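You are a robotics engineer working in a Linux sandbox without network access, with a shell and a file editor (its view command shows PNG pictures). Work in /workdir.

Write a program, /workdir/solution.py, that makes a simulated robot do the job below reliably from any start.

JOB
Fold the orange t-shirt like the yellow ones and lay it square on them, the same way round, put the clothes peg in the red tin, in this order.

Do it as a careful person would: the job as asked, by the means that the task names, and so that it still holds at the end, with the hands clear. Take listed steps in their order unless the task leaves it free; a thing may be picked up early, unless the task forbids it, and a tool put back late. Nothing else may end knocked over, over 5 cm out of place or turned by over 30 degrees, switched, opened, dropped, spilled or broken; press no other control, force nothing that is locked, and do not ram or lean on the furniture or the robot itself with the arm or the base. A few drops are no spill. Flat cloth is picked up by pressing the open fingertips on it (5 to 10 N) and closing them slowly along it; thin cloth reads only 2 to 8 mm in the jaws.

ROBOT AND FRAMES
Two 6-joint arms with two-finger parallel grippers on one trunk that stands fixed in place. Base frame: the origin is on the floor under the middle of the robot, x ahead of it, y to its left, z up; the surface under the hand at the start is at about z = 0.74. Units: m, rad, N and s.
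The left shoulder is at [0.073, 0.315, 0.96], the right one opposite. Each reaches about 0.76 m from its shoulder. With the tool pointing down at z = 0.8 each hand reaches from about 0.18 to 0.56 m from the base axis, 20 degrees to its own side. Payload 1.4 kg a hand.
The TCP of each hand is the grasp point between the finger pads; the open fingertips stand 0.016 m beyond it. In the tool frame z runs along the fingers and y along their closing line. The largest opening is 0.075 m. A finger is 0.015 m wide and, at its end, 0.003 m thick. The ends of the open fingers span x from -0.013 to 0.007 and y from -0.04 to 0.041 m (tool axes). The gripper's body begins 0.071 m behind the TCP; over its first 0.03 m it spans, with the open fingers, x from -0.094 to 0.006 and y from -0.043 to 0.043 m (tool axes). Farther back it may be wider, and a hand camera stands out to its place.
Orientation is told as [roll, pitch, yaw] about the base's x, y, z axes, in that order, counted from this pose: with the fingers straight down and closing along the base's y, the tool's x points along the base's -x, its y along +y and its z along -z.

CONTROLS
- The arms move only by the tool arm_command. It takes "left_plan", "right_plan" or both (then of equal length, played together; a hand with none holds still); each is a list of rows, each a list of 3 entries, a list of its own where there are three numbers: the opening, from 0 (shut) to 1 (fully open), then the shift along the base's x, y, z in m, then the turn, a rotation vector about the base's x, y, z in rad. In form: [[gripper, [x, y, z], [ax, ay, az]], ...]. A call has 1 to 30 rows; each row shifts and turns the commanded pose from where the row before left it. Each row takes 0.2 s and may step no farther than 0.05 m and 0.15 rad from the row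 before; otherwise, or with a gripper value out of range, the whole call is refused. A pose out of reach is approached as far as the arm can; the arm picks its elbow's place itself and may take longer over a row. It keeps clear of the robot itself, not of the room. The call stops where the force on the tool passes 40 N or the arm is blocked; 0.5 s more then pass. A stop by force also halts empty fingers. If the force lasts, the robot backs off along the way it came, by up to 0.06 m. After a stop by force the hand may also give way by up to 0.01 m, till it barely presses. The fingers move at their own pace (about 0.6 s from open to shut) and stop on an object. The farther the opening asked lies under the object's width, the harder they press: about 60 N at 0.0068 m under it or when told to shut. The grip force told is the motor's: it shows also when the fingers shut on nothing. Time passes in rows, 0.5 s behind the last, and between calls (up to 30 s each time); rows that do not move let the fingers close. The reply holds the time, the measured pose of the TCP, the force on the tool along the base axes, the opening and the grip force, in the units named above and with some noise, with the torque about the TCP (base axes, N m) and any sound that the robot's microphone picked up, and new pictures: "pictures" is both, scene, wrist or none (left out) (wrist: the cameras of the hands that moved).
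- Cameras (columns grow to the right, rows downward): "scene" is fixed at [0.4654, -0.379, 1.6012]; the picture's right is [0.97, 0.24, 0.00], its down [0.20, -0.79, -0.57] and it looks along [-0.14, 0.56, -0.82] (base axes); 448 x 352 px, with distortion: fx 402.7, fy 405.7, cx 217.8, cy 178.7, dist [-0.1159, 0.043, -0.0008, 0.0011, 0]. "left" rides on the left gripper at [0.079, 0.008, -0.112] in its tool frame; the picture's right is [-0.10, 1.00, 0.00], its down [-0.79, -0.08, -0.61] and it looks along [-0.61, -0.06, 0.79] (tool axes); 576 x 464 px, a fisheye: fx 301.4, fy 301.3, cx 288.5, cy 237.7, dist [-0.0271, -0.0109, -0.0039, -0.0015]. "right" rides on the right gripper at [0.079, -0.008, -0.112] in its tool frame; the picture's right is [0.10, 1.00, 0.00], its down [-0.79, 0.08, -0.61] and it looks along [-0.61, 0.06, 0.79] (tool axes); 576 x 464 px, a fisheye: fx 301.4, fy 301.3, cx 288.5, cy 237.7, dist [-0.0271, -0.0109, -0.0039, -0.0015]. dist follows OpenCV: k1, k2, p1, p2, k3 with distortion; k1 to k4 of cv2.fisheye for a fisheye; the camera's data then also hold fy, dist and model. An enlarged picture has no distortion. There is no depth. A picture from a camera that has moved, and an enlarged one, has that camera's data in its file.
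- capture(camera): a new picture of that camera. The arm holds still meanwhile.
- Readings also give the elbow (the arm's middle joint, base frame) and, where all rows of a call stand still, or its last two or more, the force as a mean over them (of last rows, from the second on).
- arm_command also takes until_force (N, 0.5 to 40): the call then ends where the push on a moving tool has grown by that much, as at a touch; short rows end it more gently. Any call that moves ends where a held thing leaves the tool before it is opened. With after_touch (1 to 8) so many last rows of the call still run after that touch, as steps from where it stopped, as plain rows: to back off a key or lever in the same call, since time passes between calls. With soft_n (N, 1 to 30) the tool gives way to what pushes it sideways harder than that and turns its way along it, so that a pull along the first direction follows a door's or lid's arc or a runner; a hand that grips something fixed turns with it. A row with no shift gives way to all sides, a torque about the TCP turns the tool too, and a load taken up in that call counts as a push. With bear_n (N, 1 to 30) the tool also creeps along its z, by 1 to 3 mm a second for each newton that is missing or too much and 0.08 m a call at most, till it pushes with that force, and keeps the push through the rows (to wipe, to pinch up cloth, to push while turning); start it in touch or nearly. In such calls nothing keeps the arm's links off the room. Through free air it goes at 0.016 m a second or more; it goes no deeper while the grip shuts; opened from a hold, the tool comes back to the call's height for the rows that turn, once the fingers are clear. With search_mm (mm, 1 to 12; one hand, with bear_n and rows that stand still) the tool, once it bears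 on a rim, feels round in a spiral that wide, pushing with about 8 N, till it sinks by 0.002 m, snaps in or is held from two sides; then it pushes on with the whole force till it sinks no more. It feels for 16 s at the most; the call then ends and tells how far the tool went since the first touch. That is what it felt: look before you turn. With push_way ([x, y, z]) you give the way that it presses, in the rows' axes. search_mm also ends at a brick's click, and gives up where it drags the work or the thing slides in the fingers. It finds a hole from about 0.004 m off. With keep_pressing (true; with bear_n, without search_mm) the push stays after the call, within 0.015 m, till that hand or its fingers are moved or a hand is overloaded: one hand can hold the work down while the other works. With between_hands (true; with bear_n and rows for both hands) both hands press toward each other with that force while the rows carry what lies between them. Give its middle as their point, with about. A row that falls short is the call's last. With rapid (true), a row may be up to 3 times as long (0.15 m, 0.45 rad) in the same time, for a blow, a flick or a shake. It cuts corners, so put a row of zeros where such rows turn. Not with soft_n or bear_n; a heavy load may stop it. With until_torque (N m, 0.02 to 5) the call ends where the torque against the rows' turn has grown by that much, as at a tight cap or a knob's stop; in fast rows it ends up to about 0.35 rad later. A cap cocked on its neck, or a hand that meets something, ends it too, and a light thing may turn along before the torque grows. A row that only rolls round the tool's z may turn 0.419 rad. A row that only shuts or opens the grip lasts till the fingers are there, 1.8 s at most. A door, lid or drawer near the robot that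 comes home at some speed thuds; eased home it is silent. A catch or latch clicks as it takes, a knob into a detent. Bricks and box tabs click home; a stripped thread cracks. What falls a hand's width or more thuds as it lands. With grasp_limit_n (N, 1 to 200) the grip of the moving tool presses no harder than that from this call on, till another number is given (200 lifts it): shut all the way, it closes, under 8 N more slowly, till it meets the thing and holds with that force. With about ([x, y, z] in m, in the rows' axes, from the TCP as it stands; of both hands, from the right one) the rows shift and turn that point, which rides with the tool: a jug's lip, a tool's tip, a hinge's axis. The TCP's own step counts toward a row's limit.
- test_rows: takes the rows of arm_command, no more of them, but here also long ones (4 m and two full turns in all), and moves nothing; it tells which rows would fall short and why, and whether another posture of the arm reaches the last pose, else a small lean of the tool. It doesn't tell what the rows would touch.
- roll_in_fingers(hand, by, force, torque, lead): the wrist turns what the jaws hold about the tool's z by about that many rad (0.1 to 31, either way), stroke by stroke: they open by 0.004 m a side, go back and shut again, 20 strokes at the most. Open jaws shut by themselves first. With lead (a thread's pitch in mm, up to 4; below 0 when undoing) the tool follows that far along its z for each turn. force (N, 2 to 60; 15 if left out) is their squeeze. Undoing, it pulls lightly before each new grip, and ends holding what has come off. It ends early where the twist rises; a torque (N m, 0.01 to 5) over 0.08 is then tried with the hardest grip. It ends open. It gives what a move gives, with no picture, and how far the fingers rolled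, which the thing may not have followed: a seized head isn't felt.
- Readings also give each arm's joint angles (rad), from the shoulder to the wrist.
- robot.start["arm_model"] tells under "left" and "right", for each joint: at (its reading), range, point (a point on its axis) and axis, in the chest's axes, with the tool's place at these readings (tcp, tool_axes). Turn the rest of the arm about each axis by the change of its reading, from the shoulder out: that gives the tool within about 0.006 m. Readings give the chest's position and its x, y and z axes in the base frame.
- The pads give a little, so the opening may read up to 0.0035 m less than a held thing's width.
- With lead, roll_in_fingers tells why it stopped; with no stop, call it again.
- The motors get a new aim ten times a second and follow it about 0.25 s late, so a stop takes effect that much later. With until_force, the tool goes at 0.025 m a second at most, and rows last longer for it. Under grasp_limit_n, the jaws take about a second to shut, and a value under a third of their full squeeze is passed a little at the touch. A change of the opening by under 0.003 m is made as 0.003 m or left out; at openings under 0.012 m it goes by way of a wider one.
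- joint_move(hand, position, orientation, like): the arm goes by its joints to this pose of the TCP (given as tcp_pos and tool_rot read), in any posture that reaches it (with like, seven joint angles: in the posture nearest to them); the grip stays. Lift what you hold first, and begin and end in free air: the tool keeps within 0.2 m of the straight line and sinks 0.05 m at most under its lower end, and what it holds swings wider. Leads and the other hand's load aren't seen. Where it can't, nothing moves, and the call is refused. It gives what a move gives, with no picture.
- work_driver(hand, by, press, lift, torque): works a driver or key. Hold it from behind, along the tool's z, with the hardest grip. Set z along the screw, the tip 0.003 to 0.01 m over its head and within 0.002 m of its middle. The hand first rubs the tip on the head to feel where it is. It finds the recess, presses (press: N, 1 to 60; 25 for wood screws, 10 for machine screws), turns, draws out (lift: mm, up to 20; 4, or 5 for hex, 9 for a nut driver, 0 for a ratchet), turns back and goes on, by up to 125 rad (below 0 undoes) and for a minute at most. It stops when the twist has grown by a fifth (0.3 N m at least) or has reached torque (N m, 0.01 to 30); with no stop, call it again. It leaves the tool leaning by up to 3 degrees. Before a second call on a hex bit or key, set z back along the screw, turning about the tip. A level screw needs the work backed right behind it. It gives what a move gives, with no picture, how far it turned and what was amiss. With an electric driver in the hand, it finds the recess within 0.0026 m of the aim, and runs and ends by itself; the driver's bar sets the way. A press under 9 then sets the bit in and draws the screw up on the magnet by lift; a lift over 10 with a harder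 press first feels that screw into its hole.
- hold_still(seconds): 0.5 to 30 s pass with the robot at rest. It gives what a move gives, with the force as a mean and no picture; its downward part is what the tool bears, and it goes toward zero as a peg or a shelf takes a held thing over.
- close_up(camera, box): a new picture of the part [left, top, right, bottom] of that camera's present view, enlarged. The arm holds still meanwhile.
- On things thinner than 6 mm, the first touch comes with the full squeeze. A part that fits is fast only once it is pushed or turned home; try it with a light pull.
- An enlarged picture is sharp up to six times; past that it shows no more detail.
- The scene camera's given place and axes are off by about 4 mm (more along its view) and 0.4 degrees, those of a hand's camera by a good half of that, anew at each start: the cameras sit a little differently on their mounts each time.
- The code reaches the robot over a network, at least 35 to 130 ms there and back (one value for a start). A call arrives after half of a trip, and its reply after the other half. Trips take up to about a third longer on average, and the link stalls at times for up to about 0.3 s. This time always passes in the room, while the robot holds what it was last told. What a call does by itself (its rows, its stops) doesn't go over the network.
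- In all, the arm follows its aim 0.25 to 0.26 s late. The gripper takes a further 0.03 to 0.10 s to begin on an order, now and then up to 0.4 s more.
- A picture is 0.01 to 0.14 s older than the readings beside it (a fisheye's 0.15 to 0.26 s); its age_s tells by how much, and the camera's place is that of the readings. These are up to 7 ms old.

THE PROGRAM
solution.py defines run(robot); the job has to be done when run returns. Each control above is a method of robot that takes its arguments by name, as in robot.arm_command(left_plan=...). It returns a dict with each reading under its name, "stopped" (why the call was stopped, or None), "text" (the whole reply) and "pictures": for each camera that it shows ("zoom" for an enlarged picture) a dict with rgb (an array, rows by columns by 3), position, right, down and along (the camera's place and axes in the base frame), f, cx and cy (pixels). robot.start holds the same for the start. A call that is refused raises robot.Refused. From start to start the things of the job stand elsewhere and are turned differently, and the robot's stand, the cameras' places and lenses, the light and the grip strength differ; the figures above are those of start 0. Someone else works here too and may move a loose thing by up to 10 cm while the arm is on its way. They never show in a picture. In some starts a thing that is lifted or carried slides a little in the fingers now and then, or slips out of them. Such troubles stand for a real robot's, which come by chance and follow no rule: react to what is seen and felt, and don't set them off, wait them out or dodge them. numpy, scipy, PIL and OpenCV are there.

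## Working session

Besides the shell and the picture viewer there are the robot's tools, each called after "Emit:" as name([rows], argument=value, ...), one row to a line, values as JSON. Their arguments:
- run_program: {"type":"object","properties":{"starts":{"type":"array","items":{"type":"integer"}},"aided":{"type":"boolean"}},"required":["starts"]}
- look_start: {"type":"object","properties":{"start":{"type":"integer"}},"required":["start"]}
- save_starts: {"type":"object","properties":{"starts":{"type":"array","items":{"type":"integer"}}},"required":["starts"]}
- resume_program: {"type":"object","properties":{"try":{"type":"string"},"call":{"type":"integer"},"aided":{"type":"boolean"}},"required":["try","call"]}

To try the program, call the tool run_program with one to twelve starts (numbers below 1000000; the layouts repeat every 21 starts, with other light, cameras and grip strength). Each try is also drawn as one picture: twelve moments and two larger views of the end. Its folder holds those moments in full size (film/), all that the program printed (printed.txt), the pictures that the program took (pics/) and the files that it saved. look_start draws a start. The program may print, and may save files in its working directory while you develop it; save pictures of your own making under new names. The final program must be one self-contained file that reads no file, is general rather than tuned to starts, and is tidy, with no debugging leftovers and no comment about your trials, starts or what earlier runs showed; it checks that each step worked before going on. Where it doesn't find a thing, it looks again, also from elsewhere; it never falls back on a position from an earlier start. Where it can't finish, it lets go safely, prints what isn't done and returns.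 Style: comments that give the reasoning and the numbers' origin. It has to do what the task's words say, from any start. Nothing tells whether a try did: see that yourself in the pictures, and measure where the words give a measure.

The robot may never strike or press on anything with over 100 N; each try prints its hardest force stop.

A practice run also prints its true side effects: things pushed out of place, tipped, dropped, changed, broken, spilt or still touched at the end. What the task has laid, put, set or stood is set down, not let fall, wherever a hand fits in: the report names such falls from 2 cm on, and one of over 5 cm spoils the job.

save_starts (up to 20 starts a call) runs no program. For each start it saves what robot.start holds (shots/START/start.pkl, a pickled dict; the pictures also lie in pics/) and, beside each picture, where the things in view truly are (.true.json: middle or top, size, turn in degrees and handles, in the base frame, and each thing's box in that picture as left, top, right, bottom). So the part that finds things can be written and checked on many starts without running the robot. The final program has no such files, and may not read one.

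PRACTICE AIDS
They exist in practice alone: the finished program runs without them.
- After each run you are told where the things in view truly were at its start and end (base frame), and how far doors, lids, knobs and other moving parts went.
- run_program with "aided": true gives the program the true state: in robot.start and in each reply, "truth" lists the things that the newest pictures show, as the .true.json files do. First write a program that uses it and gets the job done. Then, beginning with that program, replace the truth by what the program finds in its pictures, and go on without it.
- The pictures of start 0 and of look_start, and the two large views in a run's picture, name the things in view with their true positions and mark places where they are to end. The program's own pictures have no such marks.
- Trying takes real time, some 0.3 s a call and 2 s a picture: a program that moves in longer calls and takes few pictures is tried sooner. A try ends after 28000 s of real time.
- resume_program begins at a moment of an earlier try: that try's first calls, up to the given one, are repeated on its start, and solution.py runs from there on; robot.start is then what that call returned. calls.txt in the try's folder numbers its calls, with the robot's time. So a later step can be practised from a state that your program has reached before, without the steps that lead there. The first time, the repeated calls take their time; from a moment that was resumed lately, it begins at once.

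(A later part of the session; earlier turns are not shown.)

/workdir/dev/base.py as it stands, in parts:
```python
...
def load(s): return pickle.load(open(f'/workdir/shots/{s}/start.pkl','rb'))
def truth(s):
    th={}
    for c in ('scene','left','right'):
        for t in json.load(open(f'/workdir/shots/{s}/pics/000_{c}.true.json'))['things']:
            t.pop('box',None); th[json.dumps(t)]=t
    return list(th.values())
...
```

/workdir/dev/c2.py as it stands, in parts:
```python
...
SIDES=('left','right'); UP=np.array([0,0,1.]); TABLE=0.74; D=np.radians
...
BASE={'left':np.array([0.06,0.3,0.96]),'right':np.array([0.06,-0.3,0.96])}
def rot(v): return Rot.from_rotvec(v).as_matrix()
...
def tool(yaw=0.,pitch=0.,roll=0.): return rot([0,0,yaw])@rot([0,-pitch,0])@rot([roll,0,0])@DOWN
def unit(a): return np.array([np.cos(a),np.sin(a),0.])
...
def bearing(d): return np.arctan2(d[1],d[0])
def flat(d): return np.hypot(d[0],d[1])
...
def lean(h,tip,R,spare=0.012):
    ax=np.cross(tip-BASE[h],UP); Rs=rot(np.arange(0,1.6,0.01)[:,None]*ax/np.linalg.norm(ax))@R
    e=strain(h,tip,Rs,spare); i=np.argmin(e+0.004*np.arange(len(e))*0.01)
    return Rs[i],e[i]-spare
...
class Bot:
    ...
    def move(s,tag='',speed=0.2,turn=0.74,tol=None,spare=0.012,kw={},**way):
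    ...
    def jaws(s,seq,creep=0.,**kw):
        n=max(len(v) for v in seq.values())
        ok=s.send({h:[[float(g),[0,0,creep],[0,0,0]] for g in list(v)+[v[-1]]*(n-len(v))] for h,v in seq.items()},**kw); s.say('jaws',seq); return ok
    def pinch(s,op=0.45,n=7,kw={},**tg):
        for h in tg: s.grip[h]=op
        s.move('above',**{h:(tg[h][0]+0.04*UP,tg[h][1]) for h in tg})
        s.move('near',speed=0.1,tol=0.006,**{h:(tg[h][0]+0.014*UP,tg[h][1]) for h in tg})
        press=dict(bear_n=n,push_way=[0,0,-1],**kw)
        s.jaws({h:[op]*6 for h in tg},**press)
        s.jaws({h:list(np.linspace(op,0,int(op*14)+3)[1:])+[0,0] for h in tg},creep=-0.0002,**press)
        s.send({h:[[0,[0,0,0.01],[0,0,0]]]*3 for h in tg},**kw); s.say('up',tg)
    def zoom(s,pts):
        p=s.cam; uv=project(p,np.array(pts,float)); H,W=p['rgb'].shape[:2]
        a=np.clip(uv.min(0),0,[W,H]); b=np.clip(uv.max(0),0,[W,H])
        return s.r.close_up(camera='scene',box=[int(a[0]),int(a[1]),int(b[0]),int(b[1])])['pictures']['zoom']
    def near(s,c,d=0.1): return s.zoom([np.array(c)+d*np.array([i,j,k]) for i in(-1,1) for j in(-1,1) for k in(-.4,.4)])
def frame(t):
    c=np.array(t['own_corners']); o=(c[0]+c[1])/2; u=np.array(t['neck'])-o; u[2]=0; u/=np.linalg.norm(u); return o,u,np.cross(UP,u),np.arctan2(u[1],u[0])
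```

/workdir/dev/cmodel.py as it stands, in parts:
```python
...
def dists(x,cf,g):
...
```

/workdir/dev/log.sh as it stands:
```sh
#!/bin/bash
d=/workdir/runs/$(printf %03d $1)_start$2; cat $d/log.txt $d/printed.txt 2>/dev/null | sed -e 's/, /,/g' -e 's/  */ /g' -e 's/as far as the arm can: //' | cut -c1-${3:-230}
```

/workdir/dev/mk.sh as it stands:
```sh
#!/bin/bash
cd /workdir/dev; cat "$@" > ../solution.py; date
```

View /workdir/dev/o.png

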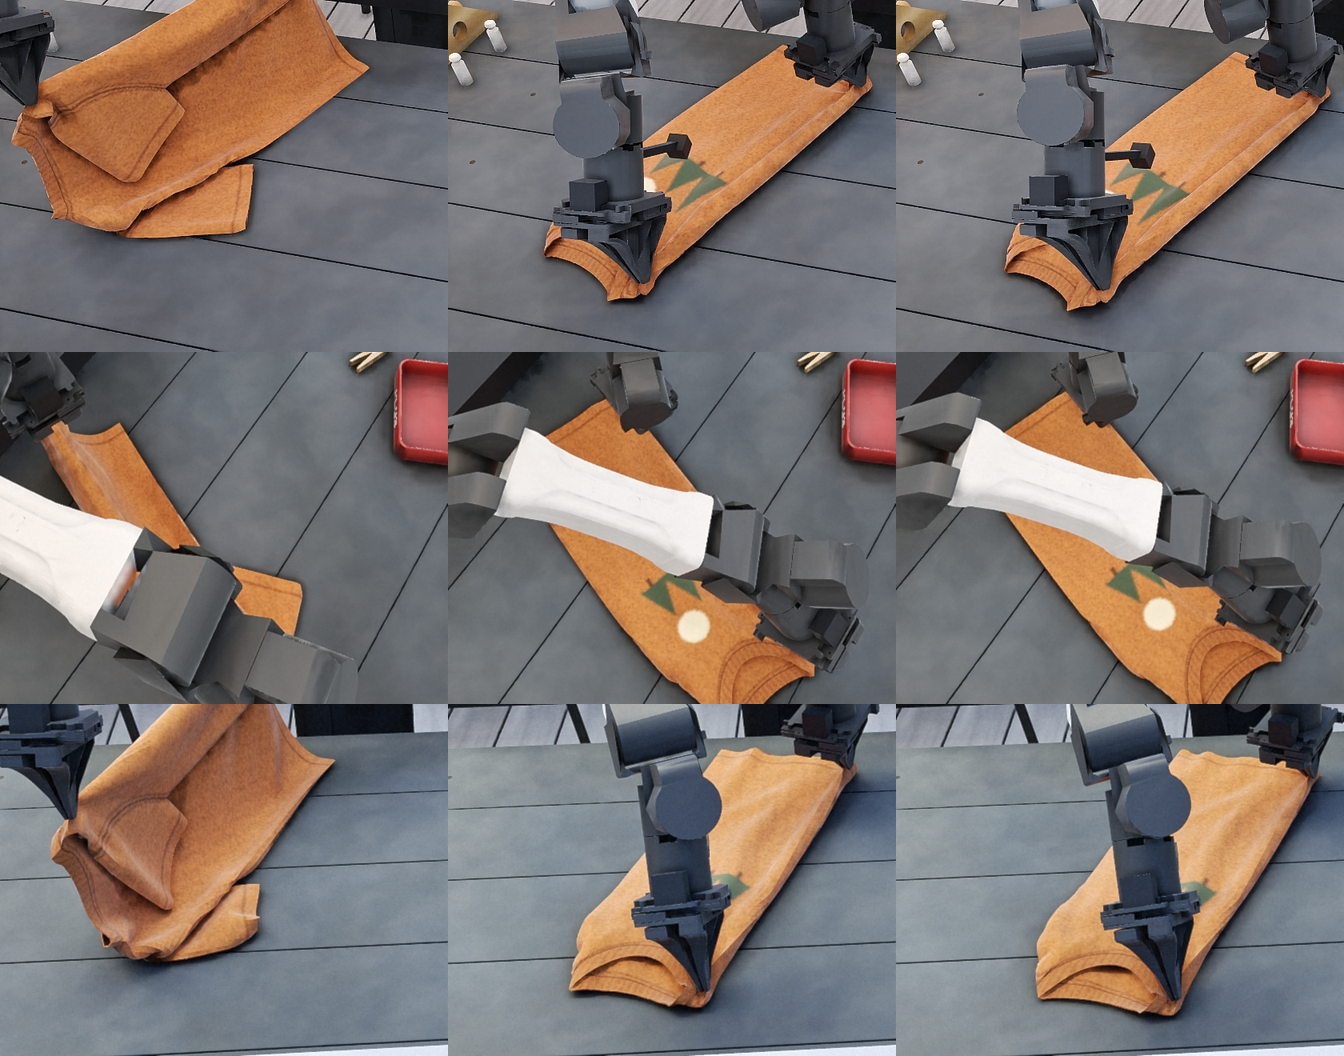

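```bash
cd /workdir/dev; cat > f2.py <<'E'
from base import load,truth
from c2 import *
import cmodel
CP=np.load('/workdir/dev/cpar.npy')
def conf(h,tip,R):
    "joint points from the closed form"
    p=tip-R@TIP; W=p-R@np.array([0.044,0,0.1663]); w=W-BASE[h]; az=bearing(w); r=unit(az); n=np.cross(UP,r); z=R[:,2]
    e=z-(z@n)*n; e/=np.linalg.norm(e); a5=np.cross(e,n); P4=W-0.074*e; S=BASE[h]+0.02*r; d=P4-S; L=np.linalg.norm(d)
    el=np.arctan2(d[2],d@r)+np.arccos(np.clip((L*L+0.264**2-0.2522**2)/(2*L*0.264),-1,1)); E=S+0.264*(np.cos(el)*r+np.sin(el)*UP)
    sg=1 if h=='left' else -1
    return p,R,np.array([BASE[h]-0.041*UP,S,E,P4,W+0.0394*a5,W+0.0353*z]),np.array([UP,n,n,n,sg*a5,z])
def clear(**c):
    cf={}; e={}
    for h,(tip,R) in c.items():
        R,e[h]=lean(h,np.array(tip,float),R); cf[h]=[np.array(a)[None] for a in conf(h,np.array(tip,float),R)]
    o,S=cmodel.dists(CP,cf,np.zeros(1)); o={k[0]:int(round(float(v[0])*1000)) for k,v in o.items()}
    for h in c:
        o['t'+h[0]]=int(np.degrees(np.arccos(-cf[h][1][0][2,2])))
        if e[h]>-0.004: o['X'+h[0]]=int(e[h]*1000)
    return o
def fmt(o): return ' '.join(f'{k}{v}' for k,v in o.items())
def pile(s):
    t=max([x for x in truth(s) if x['name'].startswith('folded')],key=lambda x:x['centre'][2]); return np.array(t['centre'][:2]+[0.782]),D(t['yaw']+90)
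E
cat > d3.py <<'E'
from f2 import *
at=D(-20); ut=unit(at); vt=np.cross(UP,ut); H=np.array([0.296,0.085,TABLE])
for dv,z in((0.03,0.37),(-0.1,0.28),(-0.23,0.185),(-0.1,0.1),(0,0.012)):
    P=H+dv*vt+z*UP; print(dv,fmt(clear(left=(P,tool(at,0)),right=(P+0.39*ut,tool(at+0.3,0.3)))))
M=H+0.19*ut-0.085*vt
for n,L in(('V1',tool(at+1.57,-0.15)),('V2',tool(at-1.57,0.6))):
    for pr in (0.6,0.8): print(n,pr,fmt(clear(left=(M+0.06*vt,L),right=(M-0.06*vt,tool(at+1.57,pr)))))
for s in (2,3,4,14,16,20,1):
    c,a=pile(s); u=unit(a); v=np.cross(UP,u); N=c-0.107*u
    for sg in (1,-1):
        print(s,sg,end=': ')
        for du,z,f in((0.24,0.23,0.8),(0.12,0.12,0.6),(0.05,0.05,0.3),(0,0.015,0)):
            P=N+du*u+z*UP; k=1-du/0.24
            L=rot(v*0.4*k)@rot(u*-0.15)@tool(a+sg*f*1.57); R=rot(v*0.4*k)@rot(u*(0.25+0.6*f))@tool(a+f*1.57)
            print(fmt(clear(left=(P+0.06*v,L),right=(P-0.06*v,R))),end=' | ')
        print()
E
python3 d3.py
```

```text
0.03 l182 r400 a151 tl26 tr71
-0.1 l180 r331 a96 tl10 tr43
-0.23 l74 r276 a-15 tl5 tr20
-0.1 l74 r313 a78 tl0 tr27
0 l37 r332 a120 tl0 tr39
V1 0.6 l242 r176 a33 tl8 tr34
V1 0.8 l242 r168 a29 tl8 tr45
V2 0.6 l228 r176 a0 tl34 tr34
V2 0.8 l228 r168 a23 tl34 tr45
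2 1: l238 r247 a32 tl12 tr69 | l107 r107 a31 tl14 tr49 | l35 r40 a39 tl20 tr41 | l4 r6 a36 tl24 tr36 | 
2 -1: l233 r247 a32 tl10 tr69 | l109 r107 a29 tl14 tr49 | l38 r40 a24 tl20 tr41 | l4 r6 a36 tl24 tr36 | 
3 1: l218 r265 a36 tl11 tr64 | l103 r128 a29 tl14 tr43 | l29 r56 a25 tl20 tr33 | l-2 r20 a22 tl24 tr28 | 
3 -1: l220 r265 a33 tl11 tr64 | l110 r128 a26 tl14 tr43 | l42 r56 a13 tl20 tr33 | l-2 r20 a22 tl24 tr28 | 
4 1: l263 r286 a35 tl14 tr69 | l154 r154 a27 tl14 tr48 | l85 r83 a36 tl20 tr38 | l49 r56 a36 tl24 tr33 | 
4 -1: l262 r286 a33 tl13 tr69 | l157 r154 a30 tl14 tr48 | l90 r83 a22 tl20 tr38 | l49 r56 a36 tl24 tr33 | 
14 1: l216 r251 a41 tl11 tr68 | l91 r114 a25 tl14 tr47 | l15 r42 a34 tl20 tr37 | l-15 r6 a32 tl24 tr31 | 
14 -1: l215 r251 a37 tl11 tr68 | l98 r114 a31 tl14 tr47 | l28 r42 a21 tl20 tr37 | l-15 r6 a32 tl24 tr31 | 
16 1: l246 r219 a67 tl13 tr91 | l120 r84 a47 tl14 tr66 | l68 r8 a61 tl20 tr58 | l12 r1 a15 tl24 tr53 | 
16 -1: l253 r219 a50 tl11 tr91 | l112 r84 a48 tl14 tr66 | l39 r8 a50 tl20 tr58 | l12 r1 a15 tl24 tr53 | 
20 1: l253 r214 a98 tl13 tr100 | l105 r123 a42 tl14 tr65 | l43 r34 a64 tl20 tr54 | l9 r10 a58 tl24 tr46 | 
20 -1: l249 r214 a65 tl11 tr100 | l107 r123 a54 tl14 tr65 | l40 r34 a51 tl20 tr54 | l9 r10 a58 tl24 tr46 | 
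1 1: l266 r245 a13 tl16 tr62 | l177 r117 a38 tl13 tr46 | l121 r55 a35 tl20 tr40 | l72 r38 a34 tl24 tr38 | 
1 -1: l276 r245 a22 tl13 tr62 | l176 r117 a22 tl14 tr46 | l108 r55 a18 tl20 tr40 | l72 r38 a34 tl24 tr38 | 
```

```bash
cd /workdir/dev; python3 - <<'E'
from f2 import *
at=D(-20); ut=unit(at); vt=np.cross(UP,ut); H=np.array([0.296,0.085,TABLE])
for r in (0,-0.3,-0.6):
    P=H-0.225*vt+0.18*UP; print(r,fmt(clear(left=(P,tool(at,0,r)),right=(P+0.39*ut,tool(at+0.3,0.3)))))
import json
print({s:truth(s)[0]['neck'][:2] for s in range(21)})
E
cat > dbg.py <<'E'
import builtins
def print(*a,**k):
    with open('log.txt','a') as f: builtins.print(*a,file=f)
def things(robot,name): return [t for t in robot.capture(camera='scene')['truth'] if t['name'].startswith(name)]
E
python3 - <<'E' >> dbg.py
from base import *
print('NECKS=',[[t for t in truth(s) if t['name'].startswith('orange')][0]['neck'][:2] for s in range(21)])
print("def layout(robot): return int(np.argmin(np.linalg.norm(np.array(NECKS)-[t for t in robot.start['truth'] if t['name'].startswith('orange')][0]['neck'][:2],axis=1)))")
E
cat > e7.py <<'E'
def stage1(b,robot):
    o,u,v,a=frame([t for t in robot.start['truth'] if t['name'].startswith('orange')][0])
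    Ph=o+0.02*u+0.0945*v; Ps=o+0.415*u+0.0945*v; B=BASE['right']
    d=0
    while flat(Ps-d*u-B)>0.62 and (Ph-d*u)[0]>0.21: d+=0.005
    b.grip['left']=0.4; b.grip['right']=0.4
    b.move('clear',speed=0.24,left=[(np.array([0.3,0.25,0.95]),tool(0)),(Ph+0.06*UP,tool(a,-0.3))],right=[(np.array([0.38,-0.2,0.93]),tool(0,0.3)),(np.array([0.52,-0.28,0.87]),tool(0,0.6))])
    b.pinch(op=0.4,left=(Ph,tool(a,-0.3)))
    b.move('pull',speed=0.1,left=(Ph-d*u+0.02*UP,tool(a-0.3,-0.3,-0.6)))
    t=things(robot,'orange')[0]
    c=np.array(t['own_corners']); v2=c[3]-c[2]; v2[2]=0; v2/=np.linalg.norm(v2); u2=np.cross(v2,UP); a2=bearing(u2)
    Ps=np.array(t['neck'])-0.024*u2+0.0945*v2; az=bearing(Ps-B)
    b.pinch(op=0.4,right=(Ps,tool((a2+az)/2,D(35))))
    at=D(-20); ut=unit(at); vt=np.cross(UP,ut); H=np.array([0.296,0.085,TABLE]); L=0.388
    def line(P,ang,pl=0.,pr=0.,rl=0.,dz=0.): return (P,tool(ang,pl,rl)),(P+L*unit(ang)+dz*UP,tool(ang+0.3,pr))
    def both(tag,ls,**k): b.move(tag,left=[l[0] for l in ls],right=[l[1] for l in ls],**k)
    P0=b.tip('left'); d=b.tip('right')-P0; a0=bearing(d); print('L0',np.linalg.norm(d)); P0[2]=TABLE
    S=H+0.02*vt+0.36*UP
    both('lift',[line(P0+0.09*UP+[0,0.02,0],a0-0.08,-0.2,D(35),-0.6)]+[line(P0+(S-P0)*[k*k,k,0]+(0.1+0.26*min(1,k*1.6))*UP,a0+(at-a0)*k,0.3*k,D(35),-0.6*(1-k),0.045*k) for k in (0.25,0.5,0.75,1)],speed=0.15)
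    both('leg1',[line(H-0.06*vt+0.31*UP,at,0.2,0.3,dz=0.005)],speed=0.1)
    both('leg1',[line(H-0.16*vt+0.235*UP,at,0.2,0.3,-0.3,dz=0.01)],speed=0.1)
    both('leg1',[line(H-0.225*vt+0.18*UP,at,0.1,0.3,-0.45,dz=0.012)],speed=0.1)
    Z=[H+i*ut+j*vt+k*UP for i in(-0.04,0.45) for j in(-0.24,0.03) for k in(0,0.05)]
    b.zoom(Z)
    both('leg2',[line(H-0.125*vt+0.12*UP,at,0.,0.3,-0.2,dz=0.01)],speed=0.1)
    both('leg2',[line(H+0.012*UP,at,0.,0.3)],speed=0.1)
    b.jaws({h:[0.35] for h in SIDES})
    b.move('up',left=[(b.tip('left')+0.06*UP+0.01*vt,tool(at)),(np.array([0.33,0.2,0.88]),tool(0))],right=[(b.tip('right')+0.06*UP+0.01*vt,b.R('right')),(np.array([0.36,-0.3,0.88]),tool(0.6))])
    b.zoom(Z)
    return H,at
def run(robot):
    b=Bot(robot); lay=layout(robot); sg={4:1,16:1,1:1,2:-1,7:-1,13:-1}[lay]; table=lay in(1,13)
    H,a=stage1(b,robot); u=unit(a); v=np.cross(UP,u)
    t=things(robot,'orange')[0]; print(t); c=np.array(t['corners']); vv=np.sort((c-H)@v); vl=vv[2:].mean(); vr=vv[:2].mean(); uu=np.sort((c-H)@u)[:2].mean(); print('edges',vl,vr,uu)
    M=H+(uu+0.21)*u+(vl+vr-0.01)/2*v+0.006*UP; w=(vl-vr+0.01)/2-0.033
    b.pinch(op=0.6,left=(M+w*v,tool(a+1.57,-0.15) if sg>0 else tool(a-1.57,0.7)),right=(M-w*v,tool(a+1.57,0.7)))
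    W=flat(b.tip('left')-b.tip('right')); print('W',W); M=(b.tip('left')+b.tip('right'))/2
    def pair(P,a,f=1.,k=0.,ll=None):
        u=unit(a); v=np.cross(UP,u)
        if ll is None: ll=-0.15*f if sg>0 else -0.7*f
        return (P+W/2*v,rot(v*0.4*k)@rot(u*ll)@tool(a+sg*f*1.57)),(P-W/2*v,rot(v*0.4*k)@rot(u*(0.25+0.5*f))@tool(a+f*1.57))
    def both(tag,ls,**k): b.move(tag,left=[l[0] for l in ls],right=[l[1] for l in ls],**k)
    both('lift',[pair(M+0.26*UP,a)],speed=0.12)
    b.near(M+0.12*UP,0.15)
    if table:
        A=a; N=M-0.15*u; N[2]=TABLE; fs=(1,1,1,1); kk=0
        both('carry',[pair(N+0.26*u+0.235*UP,a)],speed=0.15)
    else:
        t=max(things(robot,'folded'),key=lambda t:t['centre'][2]); A=D(t['yaw']+90); N=np.array(t['centre'][:2]+[0.782])-0.107*unit(A); fs=(0.8,0.6,0.3,0); kk=1
        both('carry',[pair(np.array([0.46,0.12,1.03]),(a+A)/2),pair(N+0.255*unit(A)+0.24*UP,A,fs[0],ll=-0.15)],speed=0.15,tol=0.015)
    U=unit(A); Z=[N+i*U+j*np.cross(UP,U)+k*UP for i in (-0.03,0.28) for j in (-0.14,0.14) for k in (-0.04,0.1)]
    b.near(N+0.25*U+0.1*UP,0.15)
    ll=None if table else -0.1
    both('lay',[pair(N+0.12*U+0.125*UP,A,fs[1],0.5*kk,ll)],speed=0.1)
    b.zoom(Z)
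    both('lay',[pair(N+0.05*U+0.06*UP,A,fs[2],0.8*kk,ll),pair(N+0.02*UP,A,fs[3],kk,ll)],speed=0.1,kw=dict(pictures='wrist'))
    b.jaws({h:[0.3] for h in SIDES})
    b.move('up',speed=0.15,left=[(b.tip('left')+0.06*UP,b.R('left')),(np.array([0.27,0.33,0.99]),tool(0))],right=[(b.tip('right')+0.06*UP,b.R('right')),(np.array([0.3,-0.25,0.93]),tool(0.3))],kw=dict(pictures='wrist'))
    b.zoom(Z); print(things(robot,'orange'))
E
./mk.sh c2.py dbg.py e7.py
```

```text
0 l70 r278 a-13 tl4 tr20
-0.3 l76 r278 a33 tl17 tr20
-0.6 l68 r278 a88 tl34 tr20
{0: [0.661, -0.06], 1: [0.698, -0.138], 2: [0.635, -0.036], 3: [0.613, -0.184], 4: [0.692, -0.062], 5: [0.645, -0.166], 6: [0.653, -0.164], 7: [0.663, -0.164], 8: [0.661, -0.129], 9: [0.631, -0.162], 10: [0.632, -0.186], 11: [0.688, -0.077], 12: [0.626, -0.223], 13: [0.764, -0.159], 14: [0.64, -0.099], 15: [0.63, -0.126], 16: [0.654, -0.041], 17: [0.704, -0.151], 18: [0.619, -0.1], 19: [0.702, -0.043], 20: [0.639, -0.024]}
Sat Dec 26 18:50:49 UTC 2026
```

Emit:
run_program(starts=[4,16,1,2,7,13], aided=true)

```text
start 4: the program ran to its end; ended at 71 s after 42 calls; force stops 0; side effects: none; picture: runs/011_start4/film.png
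truly, at the start (base frame, m): orange t-shirt middle [0.492, -0.098, 0.742], its own corners (two of the hem, then the upper outer ends) [[0.234, 0.025, 0.742], [0.294, -0.303, 0.742], [0.65, -0.326, 0.743], [0.56, 0.171, 0.743]], the middle of its top edge [0.692, -0.062, 0.742], 100% lying open; clothes peg middle [0.515, 0.396, 0.747], turned -73.0 degrees; peg tin top [0.668, 0.339, 0.744], turned -112.0 degrees; folded yellow t-shirt middle [0.336, 0.309, 0.771], turned -88.0 degrees; folded yellow t-shirt middle [0.347, 0.302, 0.75], turned -90.0 degrees
truly, at the end (base frame, m): orange t-shirt middle [0.278, 0.288, 0.789], its own corners (two of the hem, then the upper outer ends) [[0.395, 0.339, 0.789], [0.331, 0.234, 0.783], [0.34, 0.224, 0.795], [0.334, 0.26, 0.797]], the middle of its top edge [0.388, 0.263, 0.783], 29% lying open; clothes peg middle [0.515, 0.396, 0.747], turned -73.0 degrees; peg tin top [0.668, 0.339, 0.744], turned -112.0 degrees; folded yellow t-shirt middle [0.336, 0.309, 0.771], turned -88.0 degrees; folded yellow t-shirt middle [0.347, 0.302, 0.75], turned -90.0 degrees; porch post middle [0.29, -0.475, 0.764], turned -90.0 degrees; porch post middle [0.37, -0.475, 0.764], turned -90.0 degrees; gable with a hole middle [0.295, -0.535, 0.777], turned 0.0 degrees; chimney middle [0.47, -0.475, 0.759], turned -90.0 degrees; plain gable middle [0.475, -0.535, 0.777], turned 0.0 degrees; long plain log middle [0.295, -0.595, 0.75], turned 0.0 degrees; long green log middle [0.475, -0.595, 0.75], turned 0.0 degrees; long green log middle [0.295, -0.645, 0.75], turned 0.0 degrees

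start 16: the program crashed; ended at 73 s after 36 calls; force stops 0; side effects: line tee is still touched; picture: runs/011_start16/film.png
truly, at the start (base frame, m): orange t-shirt middle [0.456, -0.087, 0.742], its own corners (two of the hem, then the upper outer ends) [[0.193, 0.024, 0.742], [0.268, -0.301, 0.742], [0.624, -0.307, 0.743], [0.511, 0.185, 0.743]], the middle of its top edge [0.654, -0.041, 0.742], 100% lying open; clothes peg middle [0.477, 0.303, 0.747], turned -110.0 degrees; peg tin top [0.59, 0.252, 0.744], turned -64.0 degrees; folded yellow t-shirt middle [0.28, 0.427, 0.771], turned -88.0 degrees; folded yellow t-shirt middle [0.291, 0.42, 0.75], turned -91.0 degrees
truly, at the end (base frame, m): orange t-shirt middle [0.447, -0.066, 0.898], its own corners (two of the hem, then the upper outer ends) [[0.448, -0.004, 0.78], [0.42, -0.112, 0.785], [0.435, -0.062, 0.833], [0.45, -0.077, 0.84]], the middle of its top edge [0.471, -0.085, 0.799], 12% lying open; clothes peg middle [0.477, 0.303, 0.747], turned -110.0 degrees; peg tin top [0.59, 0.252, 0.744], turned -64.0 degrees; red tin middle [0.59, 0.252, 0.76], turned -64.0 degrees
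Traceback (most recent call last):
  File "solution.py", line 160, in run
    t=max(things(robot,'folded'),key=lambda t:t['centre'][2]); A=D(t['yaw']+90); N=np.array(t['centre'][:2]+[0.782])-0.107*unit(A); fs=(0.8,0.6,0.3,0); kk=1
ValueError: max() iterable argument is empty

start 1: the program ran to its end; ended at 76 s after 42 calls; force stops 0; side effects: none; picture: runs/011_start1/film.png
truly, at the start (base frame, m): orange t-shirt middle [0.497, -0.113, 0.742], its own corners (two of the hem, then the upper outer ends) [[0.288, 0.081, 0.742], [0.247, -0.249, 0.742], [0.579, -0.377, 0.743], [0.642, 0.123, 0.743]], the middle of its top edge [0.698, -0.138, 0.742], 100% lying open; clothes peg middle [0.537, 0.368, 0.747], turned -89.0 degrees; peg tin top [0.653, 0.319, 0.744], turned -67.0 degrees; folded yellow t-shirt middle [0.341, 0.342, 0.771], turned -106.0 degrees; folded yellow t-shirt middle [0.348, 0.332, 0.75], turned -109.0 degrees
truly, at the end (base frame, m): orange t-shirt middle [0.407, -0.024, 0.753], its own corners (two of the hem, then the upper outer ends) [[0.529, 0.035, 0.751], [0.466, -0.114, 0.747], [0.474, -0.048, 0.746], [0.485, -0.048, 0.746]], the middle of its top edge [0.512, -0.049, 0.742], 29% lying open; clothes peg middle [0.537, 0.368, 0.747], turned -89.0 degrees; peg tin top [0.653, 0.319, 0.744], turned -67.0 degrees; folded yellow t-shirt middle [0.341, 0.342, 0.771], turned -106.0 degrees; folded yellow t-shirt middle [0.348, 0.332, 0.75], turned -109.0 degrees; porch post middle [0.29, -0.525, 0.764], turned -90.0 degrees; porch post middle [0.37, -0.525, 0.764], turned -90.0 degrees; chimney middle [0.47, -0.525, 0.759], turned -90.0 degrees; gable with a hole middle [0.295, -0.585, 0.777], turned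 0.0 degrees; plain gable middle [0.475, -0.585, 0.777], turned 0.0 degrees; long plain log middle [0.295, -0.645, 0.75], turned 0.0 degrees

start 2: the program crashed; ended at 67 s after 36 calls; force stops 1, the hardest at 40 N; side effects: line tee is still touched; picture: runs/011_start2/film.png
truly, at the start (base frame, m): orange t-shirt middle [0.44, -0.093, 0.742], its own corners (two of the hem, then the upper outer ends) [[0.171, 0.002, 0.742], [0.264, -0.318, 0.742], [0.621, -0.303, 0.743], [0.479, 0.181, 0.743]], the middle of its top edge [0.635, -0.036, 0.742], 100% lying open; clothes peg middle [0.53, 0.397, 0.747], turned 87.0 degrees; peg tin top [0.693, 0.199, 0.744], turned -83.0 degrees; folded yellow t-shirt middle [0.284, 0.352, 0.771], turned -89.0 degrees; folded yellow t-shirt middle [0.295, 0.344, 0.75], turned -92.0 degrees
truly, at the end (base frame, m): orange t-shirt middle [0.667, -0.178, 0.972], its own corners (two of the hem, then the upper outer ends) [[0.756, -0.191, 0.818], [0.637, -0.21, 0.759], [0.706, -0.224, 0.982], [0.669, -0.16, 1.031]], the middle of its top edge [0.702, -0.169, 1.028], 12% lying open; clothes peg middle [0.53, 0.397, 0.747], turned 87.0 degrees; peg tin top [0.693, 0.199, 0.744], turned -83.0 degrees; red tin middle [0.693, 0.199, 0.76], turned -83.0 degrees
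Traceback (most recent call last):
  File "solution.py", line 160, in run
    t=max(things(robot,'folded'),key=lambda t:t['centre'][2]); A=D(t['yaw']+90); N=np.array(t['centre'][:2]+[0.782])-0.107*unit(A); fs=(0.8,0.6,0.3,0); kk=1
ValueError: max() iterable argument is empty

start 7: the program ran to its end; ended at 96 s after 44 calls; force stops 0; side effects: none; picture: runs/011_start7/film.png
truly, at the start (base frame, m): orange t-shirt middle [0.46, -0.157, 0.742], its own corners (two of the hem, then the upper outer ends) [[0.235, 0.017, 0.742], [0.223, -0.315, 0.742], [0.566, -0.413, 0.743], [0.583, 0.091, 0.742]], the middle of its top edge [0.663, -0.164, 0.742], 100% lying open; clothes peg middle [0.524, 0.334, 0.747], turned -87.0 degrees; peg tin top [0.736, 0.279, 0.744], turned -86.0 degrees; folded yellow t-shirt middle [0.356, 0.293, 0.771], turned -84.0 degrees; folded yellow t-shirt middle [0.369, 0.291, 0.75], turned -86.0 degrees
truly, at the end (base frame, m): orange t-shirt middle [0.316, 0.302, 0.794], its own corners (two of the hem, then the upper outer ends) [[0.371, 0.396, 0.752], [0.417, 0.256, 0.786], [0.4, 0.3, 0.792], [0.387, 0.316, 0.793]], the middle of its top edge [0.417, 0.332, 0.783], 28% lying open; clothes peg middle [0.524, 0.334, 0.747], turned -87.0 degrees; peg tin top [0.736, 0.279, 0.744], turned -86.0 degrees; folded yellow t-shirt middle [0.355, 0.293, 0.771], turned -84.0 degrees; folded yellow t-shirt middle [0.369, 0.291, 0.75], turned -86.0 degrees; porch post middle [0.29, -0.525, 0.764], turned -90.0 degrees; porch post middle [0.37, -0.525, 0.764], turned -90.0 degrees; chimney middle [0.47, -0.525, 0.759], turned -90.0 degrees; gable with a hole middle [0.295, -0.585, 0.777], turned 0.0 degrees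; plain gable middle [0.475, -0.585, 0.777], turned 0.0 degrees; long plain log middle [0.295, -0.645, 0.75], turned 0.0 degrees

start 13: the program ran to its end; ended at 72 s after 44 calls; force stops 0; side effects: none; picture: runs/011_start13/film.png
truly, at the start (base frame, m): orange t-shirt middle [0.562, -0.14, 0.742], its own corners (two of the hem, then the upper outer ends) [[0.348, 0.049, 0.742], [0.315, -0.283, 0.742], [0.652, -0.402, 0.743], [0.701, 0.1, 0.743]], the middle of its top edge [0.764, -0.159, 0.742], 100% lying open; clothes peg middle [0.548, 0.263, 0.747], turned -92.0 degrees; peg tin top [0.697, 0.346, 0.744], turned -128.0 degrees; folded yellow t-shirt middle [0.364, 0.279, 0.771], turned -85.0 degrees; folded yellow t-shirt middle [0.377, 0.275, 0.75], turned -88.0 degrees
truly, at the end (base frame, m): orange t-shirt middle [0.4, -0.031, 0.755], its own corners (two of the hem, then the upper outer ends) [[0.506, 0.012, 0.744], [0.462, -0.122, 0.741], [0.434, -0.101, 0.745], [0.456, -0.058, 0.755]], the middle of its top edge [0.504, -0.055, 0.742], 28% lying open; clothes peg middle [0.548, 0.263, 0.747], turned -92.0 degrees; peg tin top [0.697, 0.346, 0.744], turned -128.0 degrees; folded yellow t-shirt middle [0.364, 0.279, 0.771], turned -85.0 degrees; folded yellow t-shirt middle [0.377, 0.275, 0.75], turned -88.0 degrees; porch post middle [0.34, -0.525, 0.764], turned -90.0 degrees; porch post middle [0.42, -0.525, 0.764], turned -90.0 degrees; gable with a hole middle [0.345, -0.585, 0.777], turned 0.0 degrees; chimney middle [0.52, -0.525, 0.759], turned -90.0 degrees; long plain log middle [0.345, -0.645, 0.75], turned 0.0 degrees; plain gable middle [0.525, -0.585, 0.777], turned 0.0 degrees
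```

```bash
cd /workdir/dev; cat > zs.py <<'E'
"zs.py RUN starts idxs [W] [kind]"
import sys,glob,cv2,numpy as np
W=int(sys.argv[4]) if len(sys.argv)>4 else 280; H=int(W*352/448); kind=sys.argv[5] if len(sys.argv)>5 else 'zoom'
rows=[]
for s in sys.argv[2].split(','):
    fs=sorted(glob.glob(f'/workdir/runs/{int(sys.argv[1]):03d}_start{s}/pics/*{kind}.png')); ims=[]
    for n in sys.argv[3].split(','):
        try: f=fs[int(n)]; im=cv2.resize(cv2.imread(f),(W,H),interpolation=cv2.INTER_AREA); cv2.putText(im,f's{s} '+f.split('/')[-1][:3],(3,15),0,0.5,(0,0,255),2)
        except IndexError: im=np.zeros((H,W,3),np.uint8)
        ims.append(im)
    rows.append(ims)
if len(rows[0])==1:
    ims=[r[0] for r in rows]; c=min(len(ims),max(1,1400//W))
    while len(ims)%c: ims.append(0*ims[0])
    rows=[ims[i:i+c] for i in range(0,len(ims),c)]
cv2.imwrite('/workdir/dev/o.png',np.vstack([np.hstack(r) for r in rows]))
E
python3 zs.py 11 4,16,1,2,7,13 1,2,3,4,5 280; grep -h -e '!!' -e unreach ../runs/011*/log.txt | cut -c1-260
```

```text
(no output)
```

View /workdir/dev/o.png

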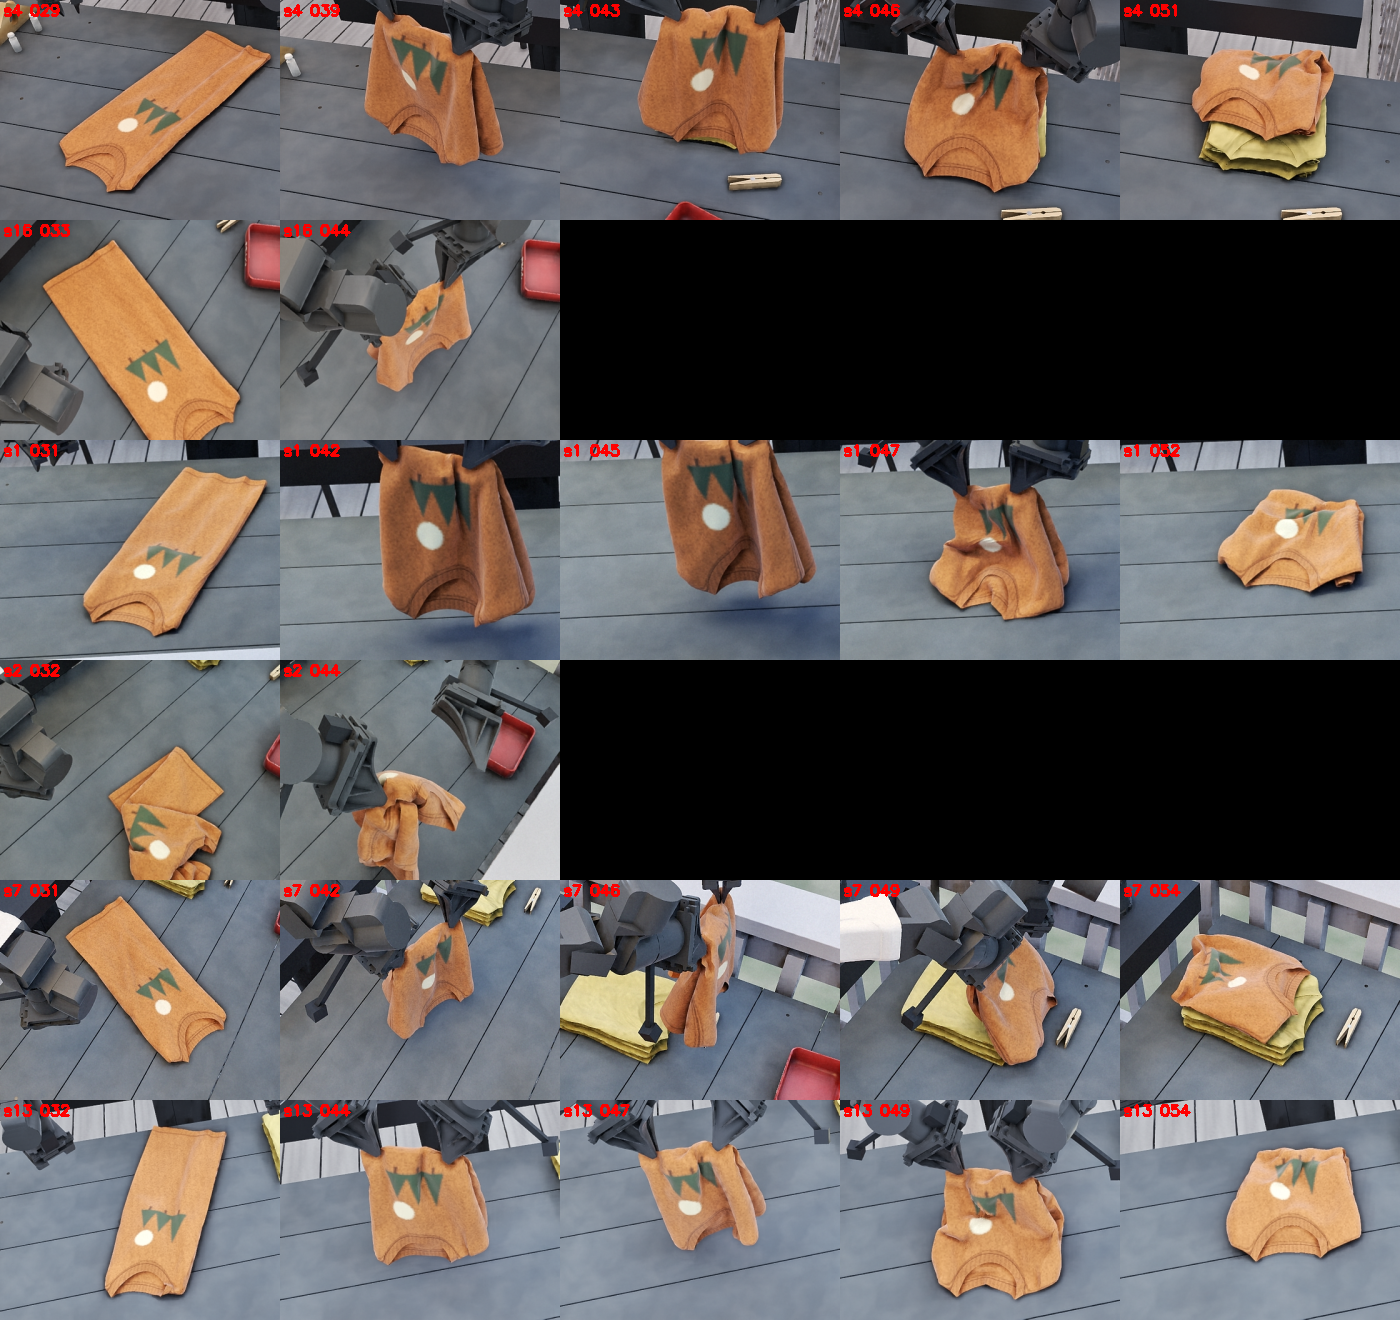

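```bash
cd /workdir/dev; python3 zs.py 11 4,1,7,13 -1 660; for s in 4 1 7 13; do tail -1 ../runs/011_start$s/log.txt | cut -c1-250; done; ./log.sh 11 13 | tail -32 | cut -c1-130;  ./log.sh 11 2 | sed -n 5,22p | cut -c1-130
```

```text
[{'name': 'orange t-shirt', 'centre': [0.278, 0.288, 0.789], 'corners': [[0.219, 0.387, 0.793], [0.178, 0.225, 0.769], [0.391, 0.208, 0.785], [0.389, 0.384, 0.795]], 'top_z': 0.824, 'own_corners': [[0.395, 0.339, 0.789], [0.331, 0.234, 0.783], [0.34,
[{'name': 'orange t-shirt', 'centre': [0.407, -0.024, 0.753], 'corners': [[0.336, 0.072, 0.748], [0.285, -0.076, 0.765], [0.46, -0.147, 0.747], [0.525, 0.057, 0.752]], 'top_z': 0.783, 'own_corners': [[0.529, 0.035, 0.751], [0.466, -0.114, 0.747], [0.
[{'name': 'orange t-shirt', 'centre': [0.316, 0.302, 0.794], 'corners': [[0.393, 0.408, 0.774], [0.2, 0.343, 0.803], [0.236, 0.209, 0.793], [0.425, 0.199, 0.787]], 'top_z': 0.823, 'own_corners': [[0.371, 0.396, 0.752], [0.417, 0.256, 0.786], [0.4, 0.
[{'name': 'orange t-shirt', 'centre': [0.4, -0.031, 0.755], 'corners': [[0.33, 0.074, 0.746], [0.29, -0.081, 0.759], [0.486, -0.141, 0.762], [0.506, 0.062, 0.749]], 'top_z': 0.786, 'own_corners': [[0.506, 0.012, 0.744], [0.462, -0.122, 0.741], [0.434
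 40.2 jaws r [0.668,-0.046,0.759] r=[0.22,-0.67,-0.16] Fz=1.6 w=0.0267 g=0.2 
 43.4 up l [0.325,0.206,0.857] r=[0.03,0.04,0.0] Fz=-1.8 w=0.0258 g=0.1 err=[-5,6,-23] 
 43.4 up r [0.371,-0.292,0.863] r=[-0.0,-0.04,0.56] Fz=-0.2 w=0.0267 g=0.2 err=[11,8,-17] 
{'name': 'orange t-shirt','centre': [0.467,-0.069,0.749],'corners': [[0.289,0.092,0.747],[0.222,-0.077,0.742],[0.632,-0.204,0.753]
edges -0.0029746032501578425 -0.16709604721155974 -0.011550990034089957
 46.8 above l [0.485,-0.009,0.804] r=[0.04,-0.7,-1.9] Fz=-0.2 w=0.0447 g=0.0 err=[15,8,18] 
 46.8 above r [0.429,-0.133,0.798] r=[-0.04,-0.66,1.22] Fz=2.5 w=0.0447 g=0.0 err=[-4,-15,12] 
 48.0 near l [0.461,-0.013,0.765] r=[-0.05,-0.7,-1.91] Fz=0.6 w=0.0447 g=0.0 err=[-9,3,5] 
 48.0 near r [0.426,-0.121,0.755] r=[0.02,-0.69,1.22] Fz=2.3 w=0.0447 g=0.0 err=[-8,-3,-5] 
 48.9 near+ l [0.475,-0.021,0.765] r=[0.04,-0.71,-1.97] Fz=1.8 w=0.0447 g=0.1 err=[5,-4,5] 
 48.9 near+ r [0.43,-0.118,0.758] r=[-0.0,-0.7,1.24] Fz=0.6 w=0.0447 g=0.2 err=[-3,1,-2] 
 49.6 near+ l [0.472,-0.02,0.76] r=[0.02,-0.71,-1.94] Fz=0.9 w=0.0447 g=0.0 err=[1,-3,0] 
 51.4 jaws l [0.473,-0.021,0.751] r=[0.02,-0.71,-1.93] Fz=5.0 w=0.0449 g=0.3 
 51.4 jaws r [0.438,-0.111,0.754] r=[-0.03,-0.74,1.26] Fz=6.2 w=0.0447 g=0.4 
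 56.3 jaws l [0.476,-0.028,0.75] r=[0.05,-0.74,-1.96] Fz=7.6 w=0.0043 g=51.3 
 56.3 jaws r [0.447,-0.105,0.753] r=[-0.06,-0.78,1.29] Fz=9.0 w=0.0043 g=50.6 
 57.5 up l [0.476,-0.028,0.751] r=[0.05,-0.74,-1.96] Fz=4.8 w=0.0043 g=50.9 
 57.5 up r [0.44,-0.106,0.756] r=[-0.02,-0.76,1.26] Fz=-1.6 w=0.0043 g=50.9 
W 0.08654309307803557
 60.4 lift l [0.467,-0.019,0.983] r=[0.2,-0.74,-2.05] Fz=-3.0 w=0.0041 g=50.8 err=[-6,7,-30] 
 60.4 lift r [0.443,-0.108,1.005] r=[0.02,-0.73,1.22] Fz=-2.8 w=0.0043 g=51.2 err=[0,0,-8] 
 62.1 carry l [0.561,-0.06,0.99] r=[0.72,-0.7,-2.37] Fz=-1.2 w=0.0041 g=51.3 err=[-15,4,15] 
 62.1 carry r [0.544,-0.147,0.99] r=[-0.03,-0.73,1.22] Fz=-2.4 w=0.0043 g=50.7 err=[-3,-2,15] 
 64.7 lay l [0.464,-0.024,0.871] r=[0.11,-0.75,-1.99] Fz=-0.2 w=0.0038 g=51.2 err=[19,-8,6] 
 64.7 lay r [0.409,-0.1,0.853] r=[0.08,-0.74,1.19] Fz=-0.6 w=0.0043 g=50.8 err=[-6,-2,-12] 
 67.3 lay l [0.325,0.028,0.758] r=[-0.05,-0.7,-1.91] Fz=0.1 w=0.0038 g=51.0 err=[-7,3,-2] 
 67.3 lay r [0.308,-0.053,0.774] r=[-0.05,-0.77,1.26] Fz=2.4 w=0.0043 g=50.8 err=[6,3,14] 
 68.3 jaws l [0.323,0.029,0.757] r=[-0.05,-0.7,-1.9] Fz=-0.4 w=0.0229 g=0.3 
 68.3 jaws r [0.311,-0.051,0.776] r=[-0.06,-0.78,1.26] Fz=2.2 w=0.0223 g=0.0 
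 72.3 up l [0.274,0.325,0.991] r=[-0.01,-0.02,-0.04] Fz=-2.5 w=0.0229 g=0.0 err=[4,-5,1] 
 72.3 up r [0.299,-0.246,0.922] r=[0.01,-0.02,0.32] Fz=-0.7 w=0.0223 g=0.2 err=[-1,4,-8] 
[{'name': 'orange t-shirt','centre': [0.4,-0.031,0.755],'corners': [[0.33,0.074,0.746],[0.29,-0.081,0.759],[0.486,-0.141,0.762],[0
 5.2 near+ l [0.214,-0.069,0.756] r=[-0.02,0.3,0.3] Fz=1.4 w=0.0305 g=0.2 err=[3,-7,0] 
 6.0 near+ l [0.212,-0.068,0.756] r=[-0.02,0.3,0.28] Fz=0.6 w=0.0305 g=0.0 err=[2,-6,0] 
 7.7 jaws l [0.211,-0.066,0.748] r=[-0.01,0.3,0.28] Fz=5.3 w=0.0305 g=0.1 
 15.3 jaws l [0.211,-0.071,0.747] r=[-0.04,0.32,0.27] Fz=9.9 w=0.0017 g=1.2 
 16.4 up l [0.21,-0.07,0.75] r=[-0.03,0.32,0.27] Fz=1.5 w=0.0017 g=0.8 
 18.3 pull l [0.201,-0.049,0.756] r=[-0.52,0.31,0.02] Fz=-0.3 w=0.0 g=45.3 err=[-5,14,-6] 
 20.7 above r [0.587,0.056,0.795] r=[0.04,-0.68,0.42] Fz=0.2 w=0.0302 g=0.0 err=[13,8,13] 
 21.9 near r [0.575,0.044,0.757] r=[-0.0,-0.6,0.4] Fz=1.3 w=0.0302 g=0.0 err=[1,-4,1] 
 23.6 jaws r [0.576,0.045,0.753] r=[-0.0,-0.6,0.4] Fz=4.5 w=0.03 g=0.1 
 31.0 jaws r [0.584,0.05,0.751] r=[0.0,-0.64,0.39] Fz=8.8 w=0.0034 g=15.9 
 32.1 up r [0.584,0.05,0.753] r=[0.0,-0.64,0.39] Fz=6.7 w=0.0034 g=15.6 
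L0 0.39550606475550487
 36.3 lift l [0.303,0.095,1.108] r=[-0.12,-0.46,-0.34] Fz=-4.3 w=0.0 g=45.0 err=[1,-9,8] 
 36.3 lift r [0.647,-0.032,1.105] r=[0.61,-1.09,-0.49] Fz=1.3 w=0.0034 g=15.5 err=[-20,-3,-40] 
 38.0 leg1 l [0.276,0.032,1.05] r=[-0.04,-0.28,-0.37] Fz=-3.4 w=0.0 g=45.6 err=[1,3,0] 
 38.0 leg1 r [0.643,-0.111,1.086] r=[0.42,-0.92,-0.38] Fz=-4.0 w=0.0034 g=15.2 err=[3,-7,31] 
 40.2 leg1 l [0.246,-0.059,0.984] r=[-0.27,-0.21,-0.35] Fz=1.9 w=0.0 g=45.3 err=[5,6,9] 
 40.2 leg1 r [0.609,-0.197,0.984] r=[0.08,-0.58,-0.08] Fz=-3.4 w=0.0034 g=15.4 err=[3,1,-1] 
```

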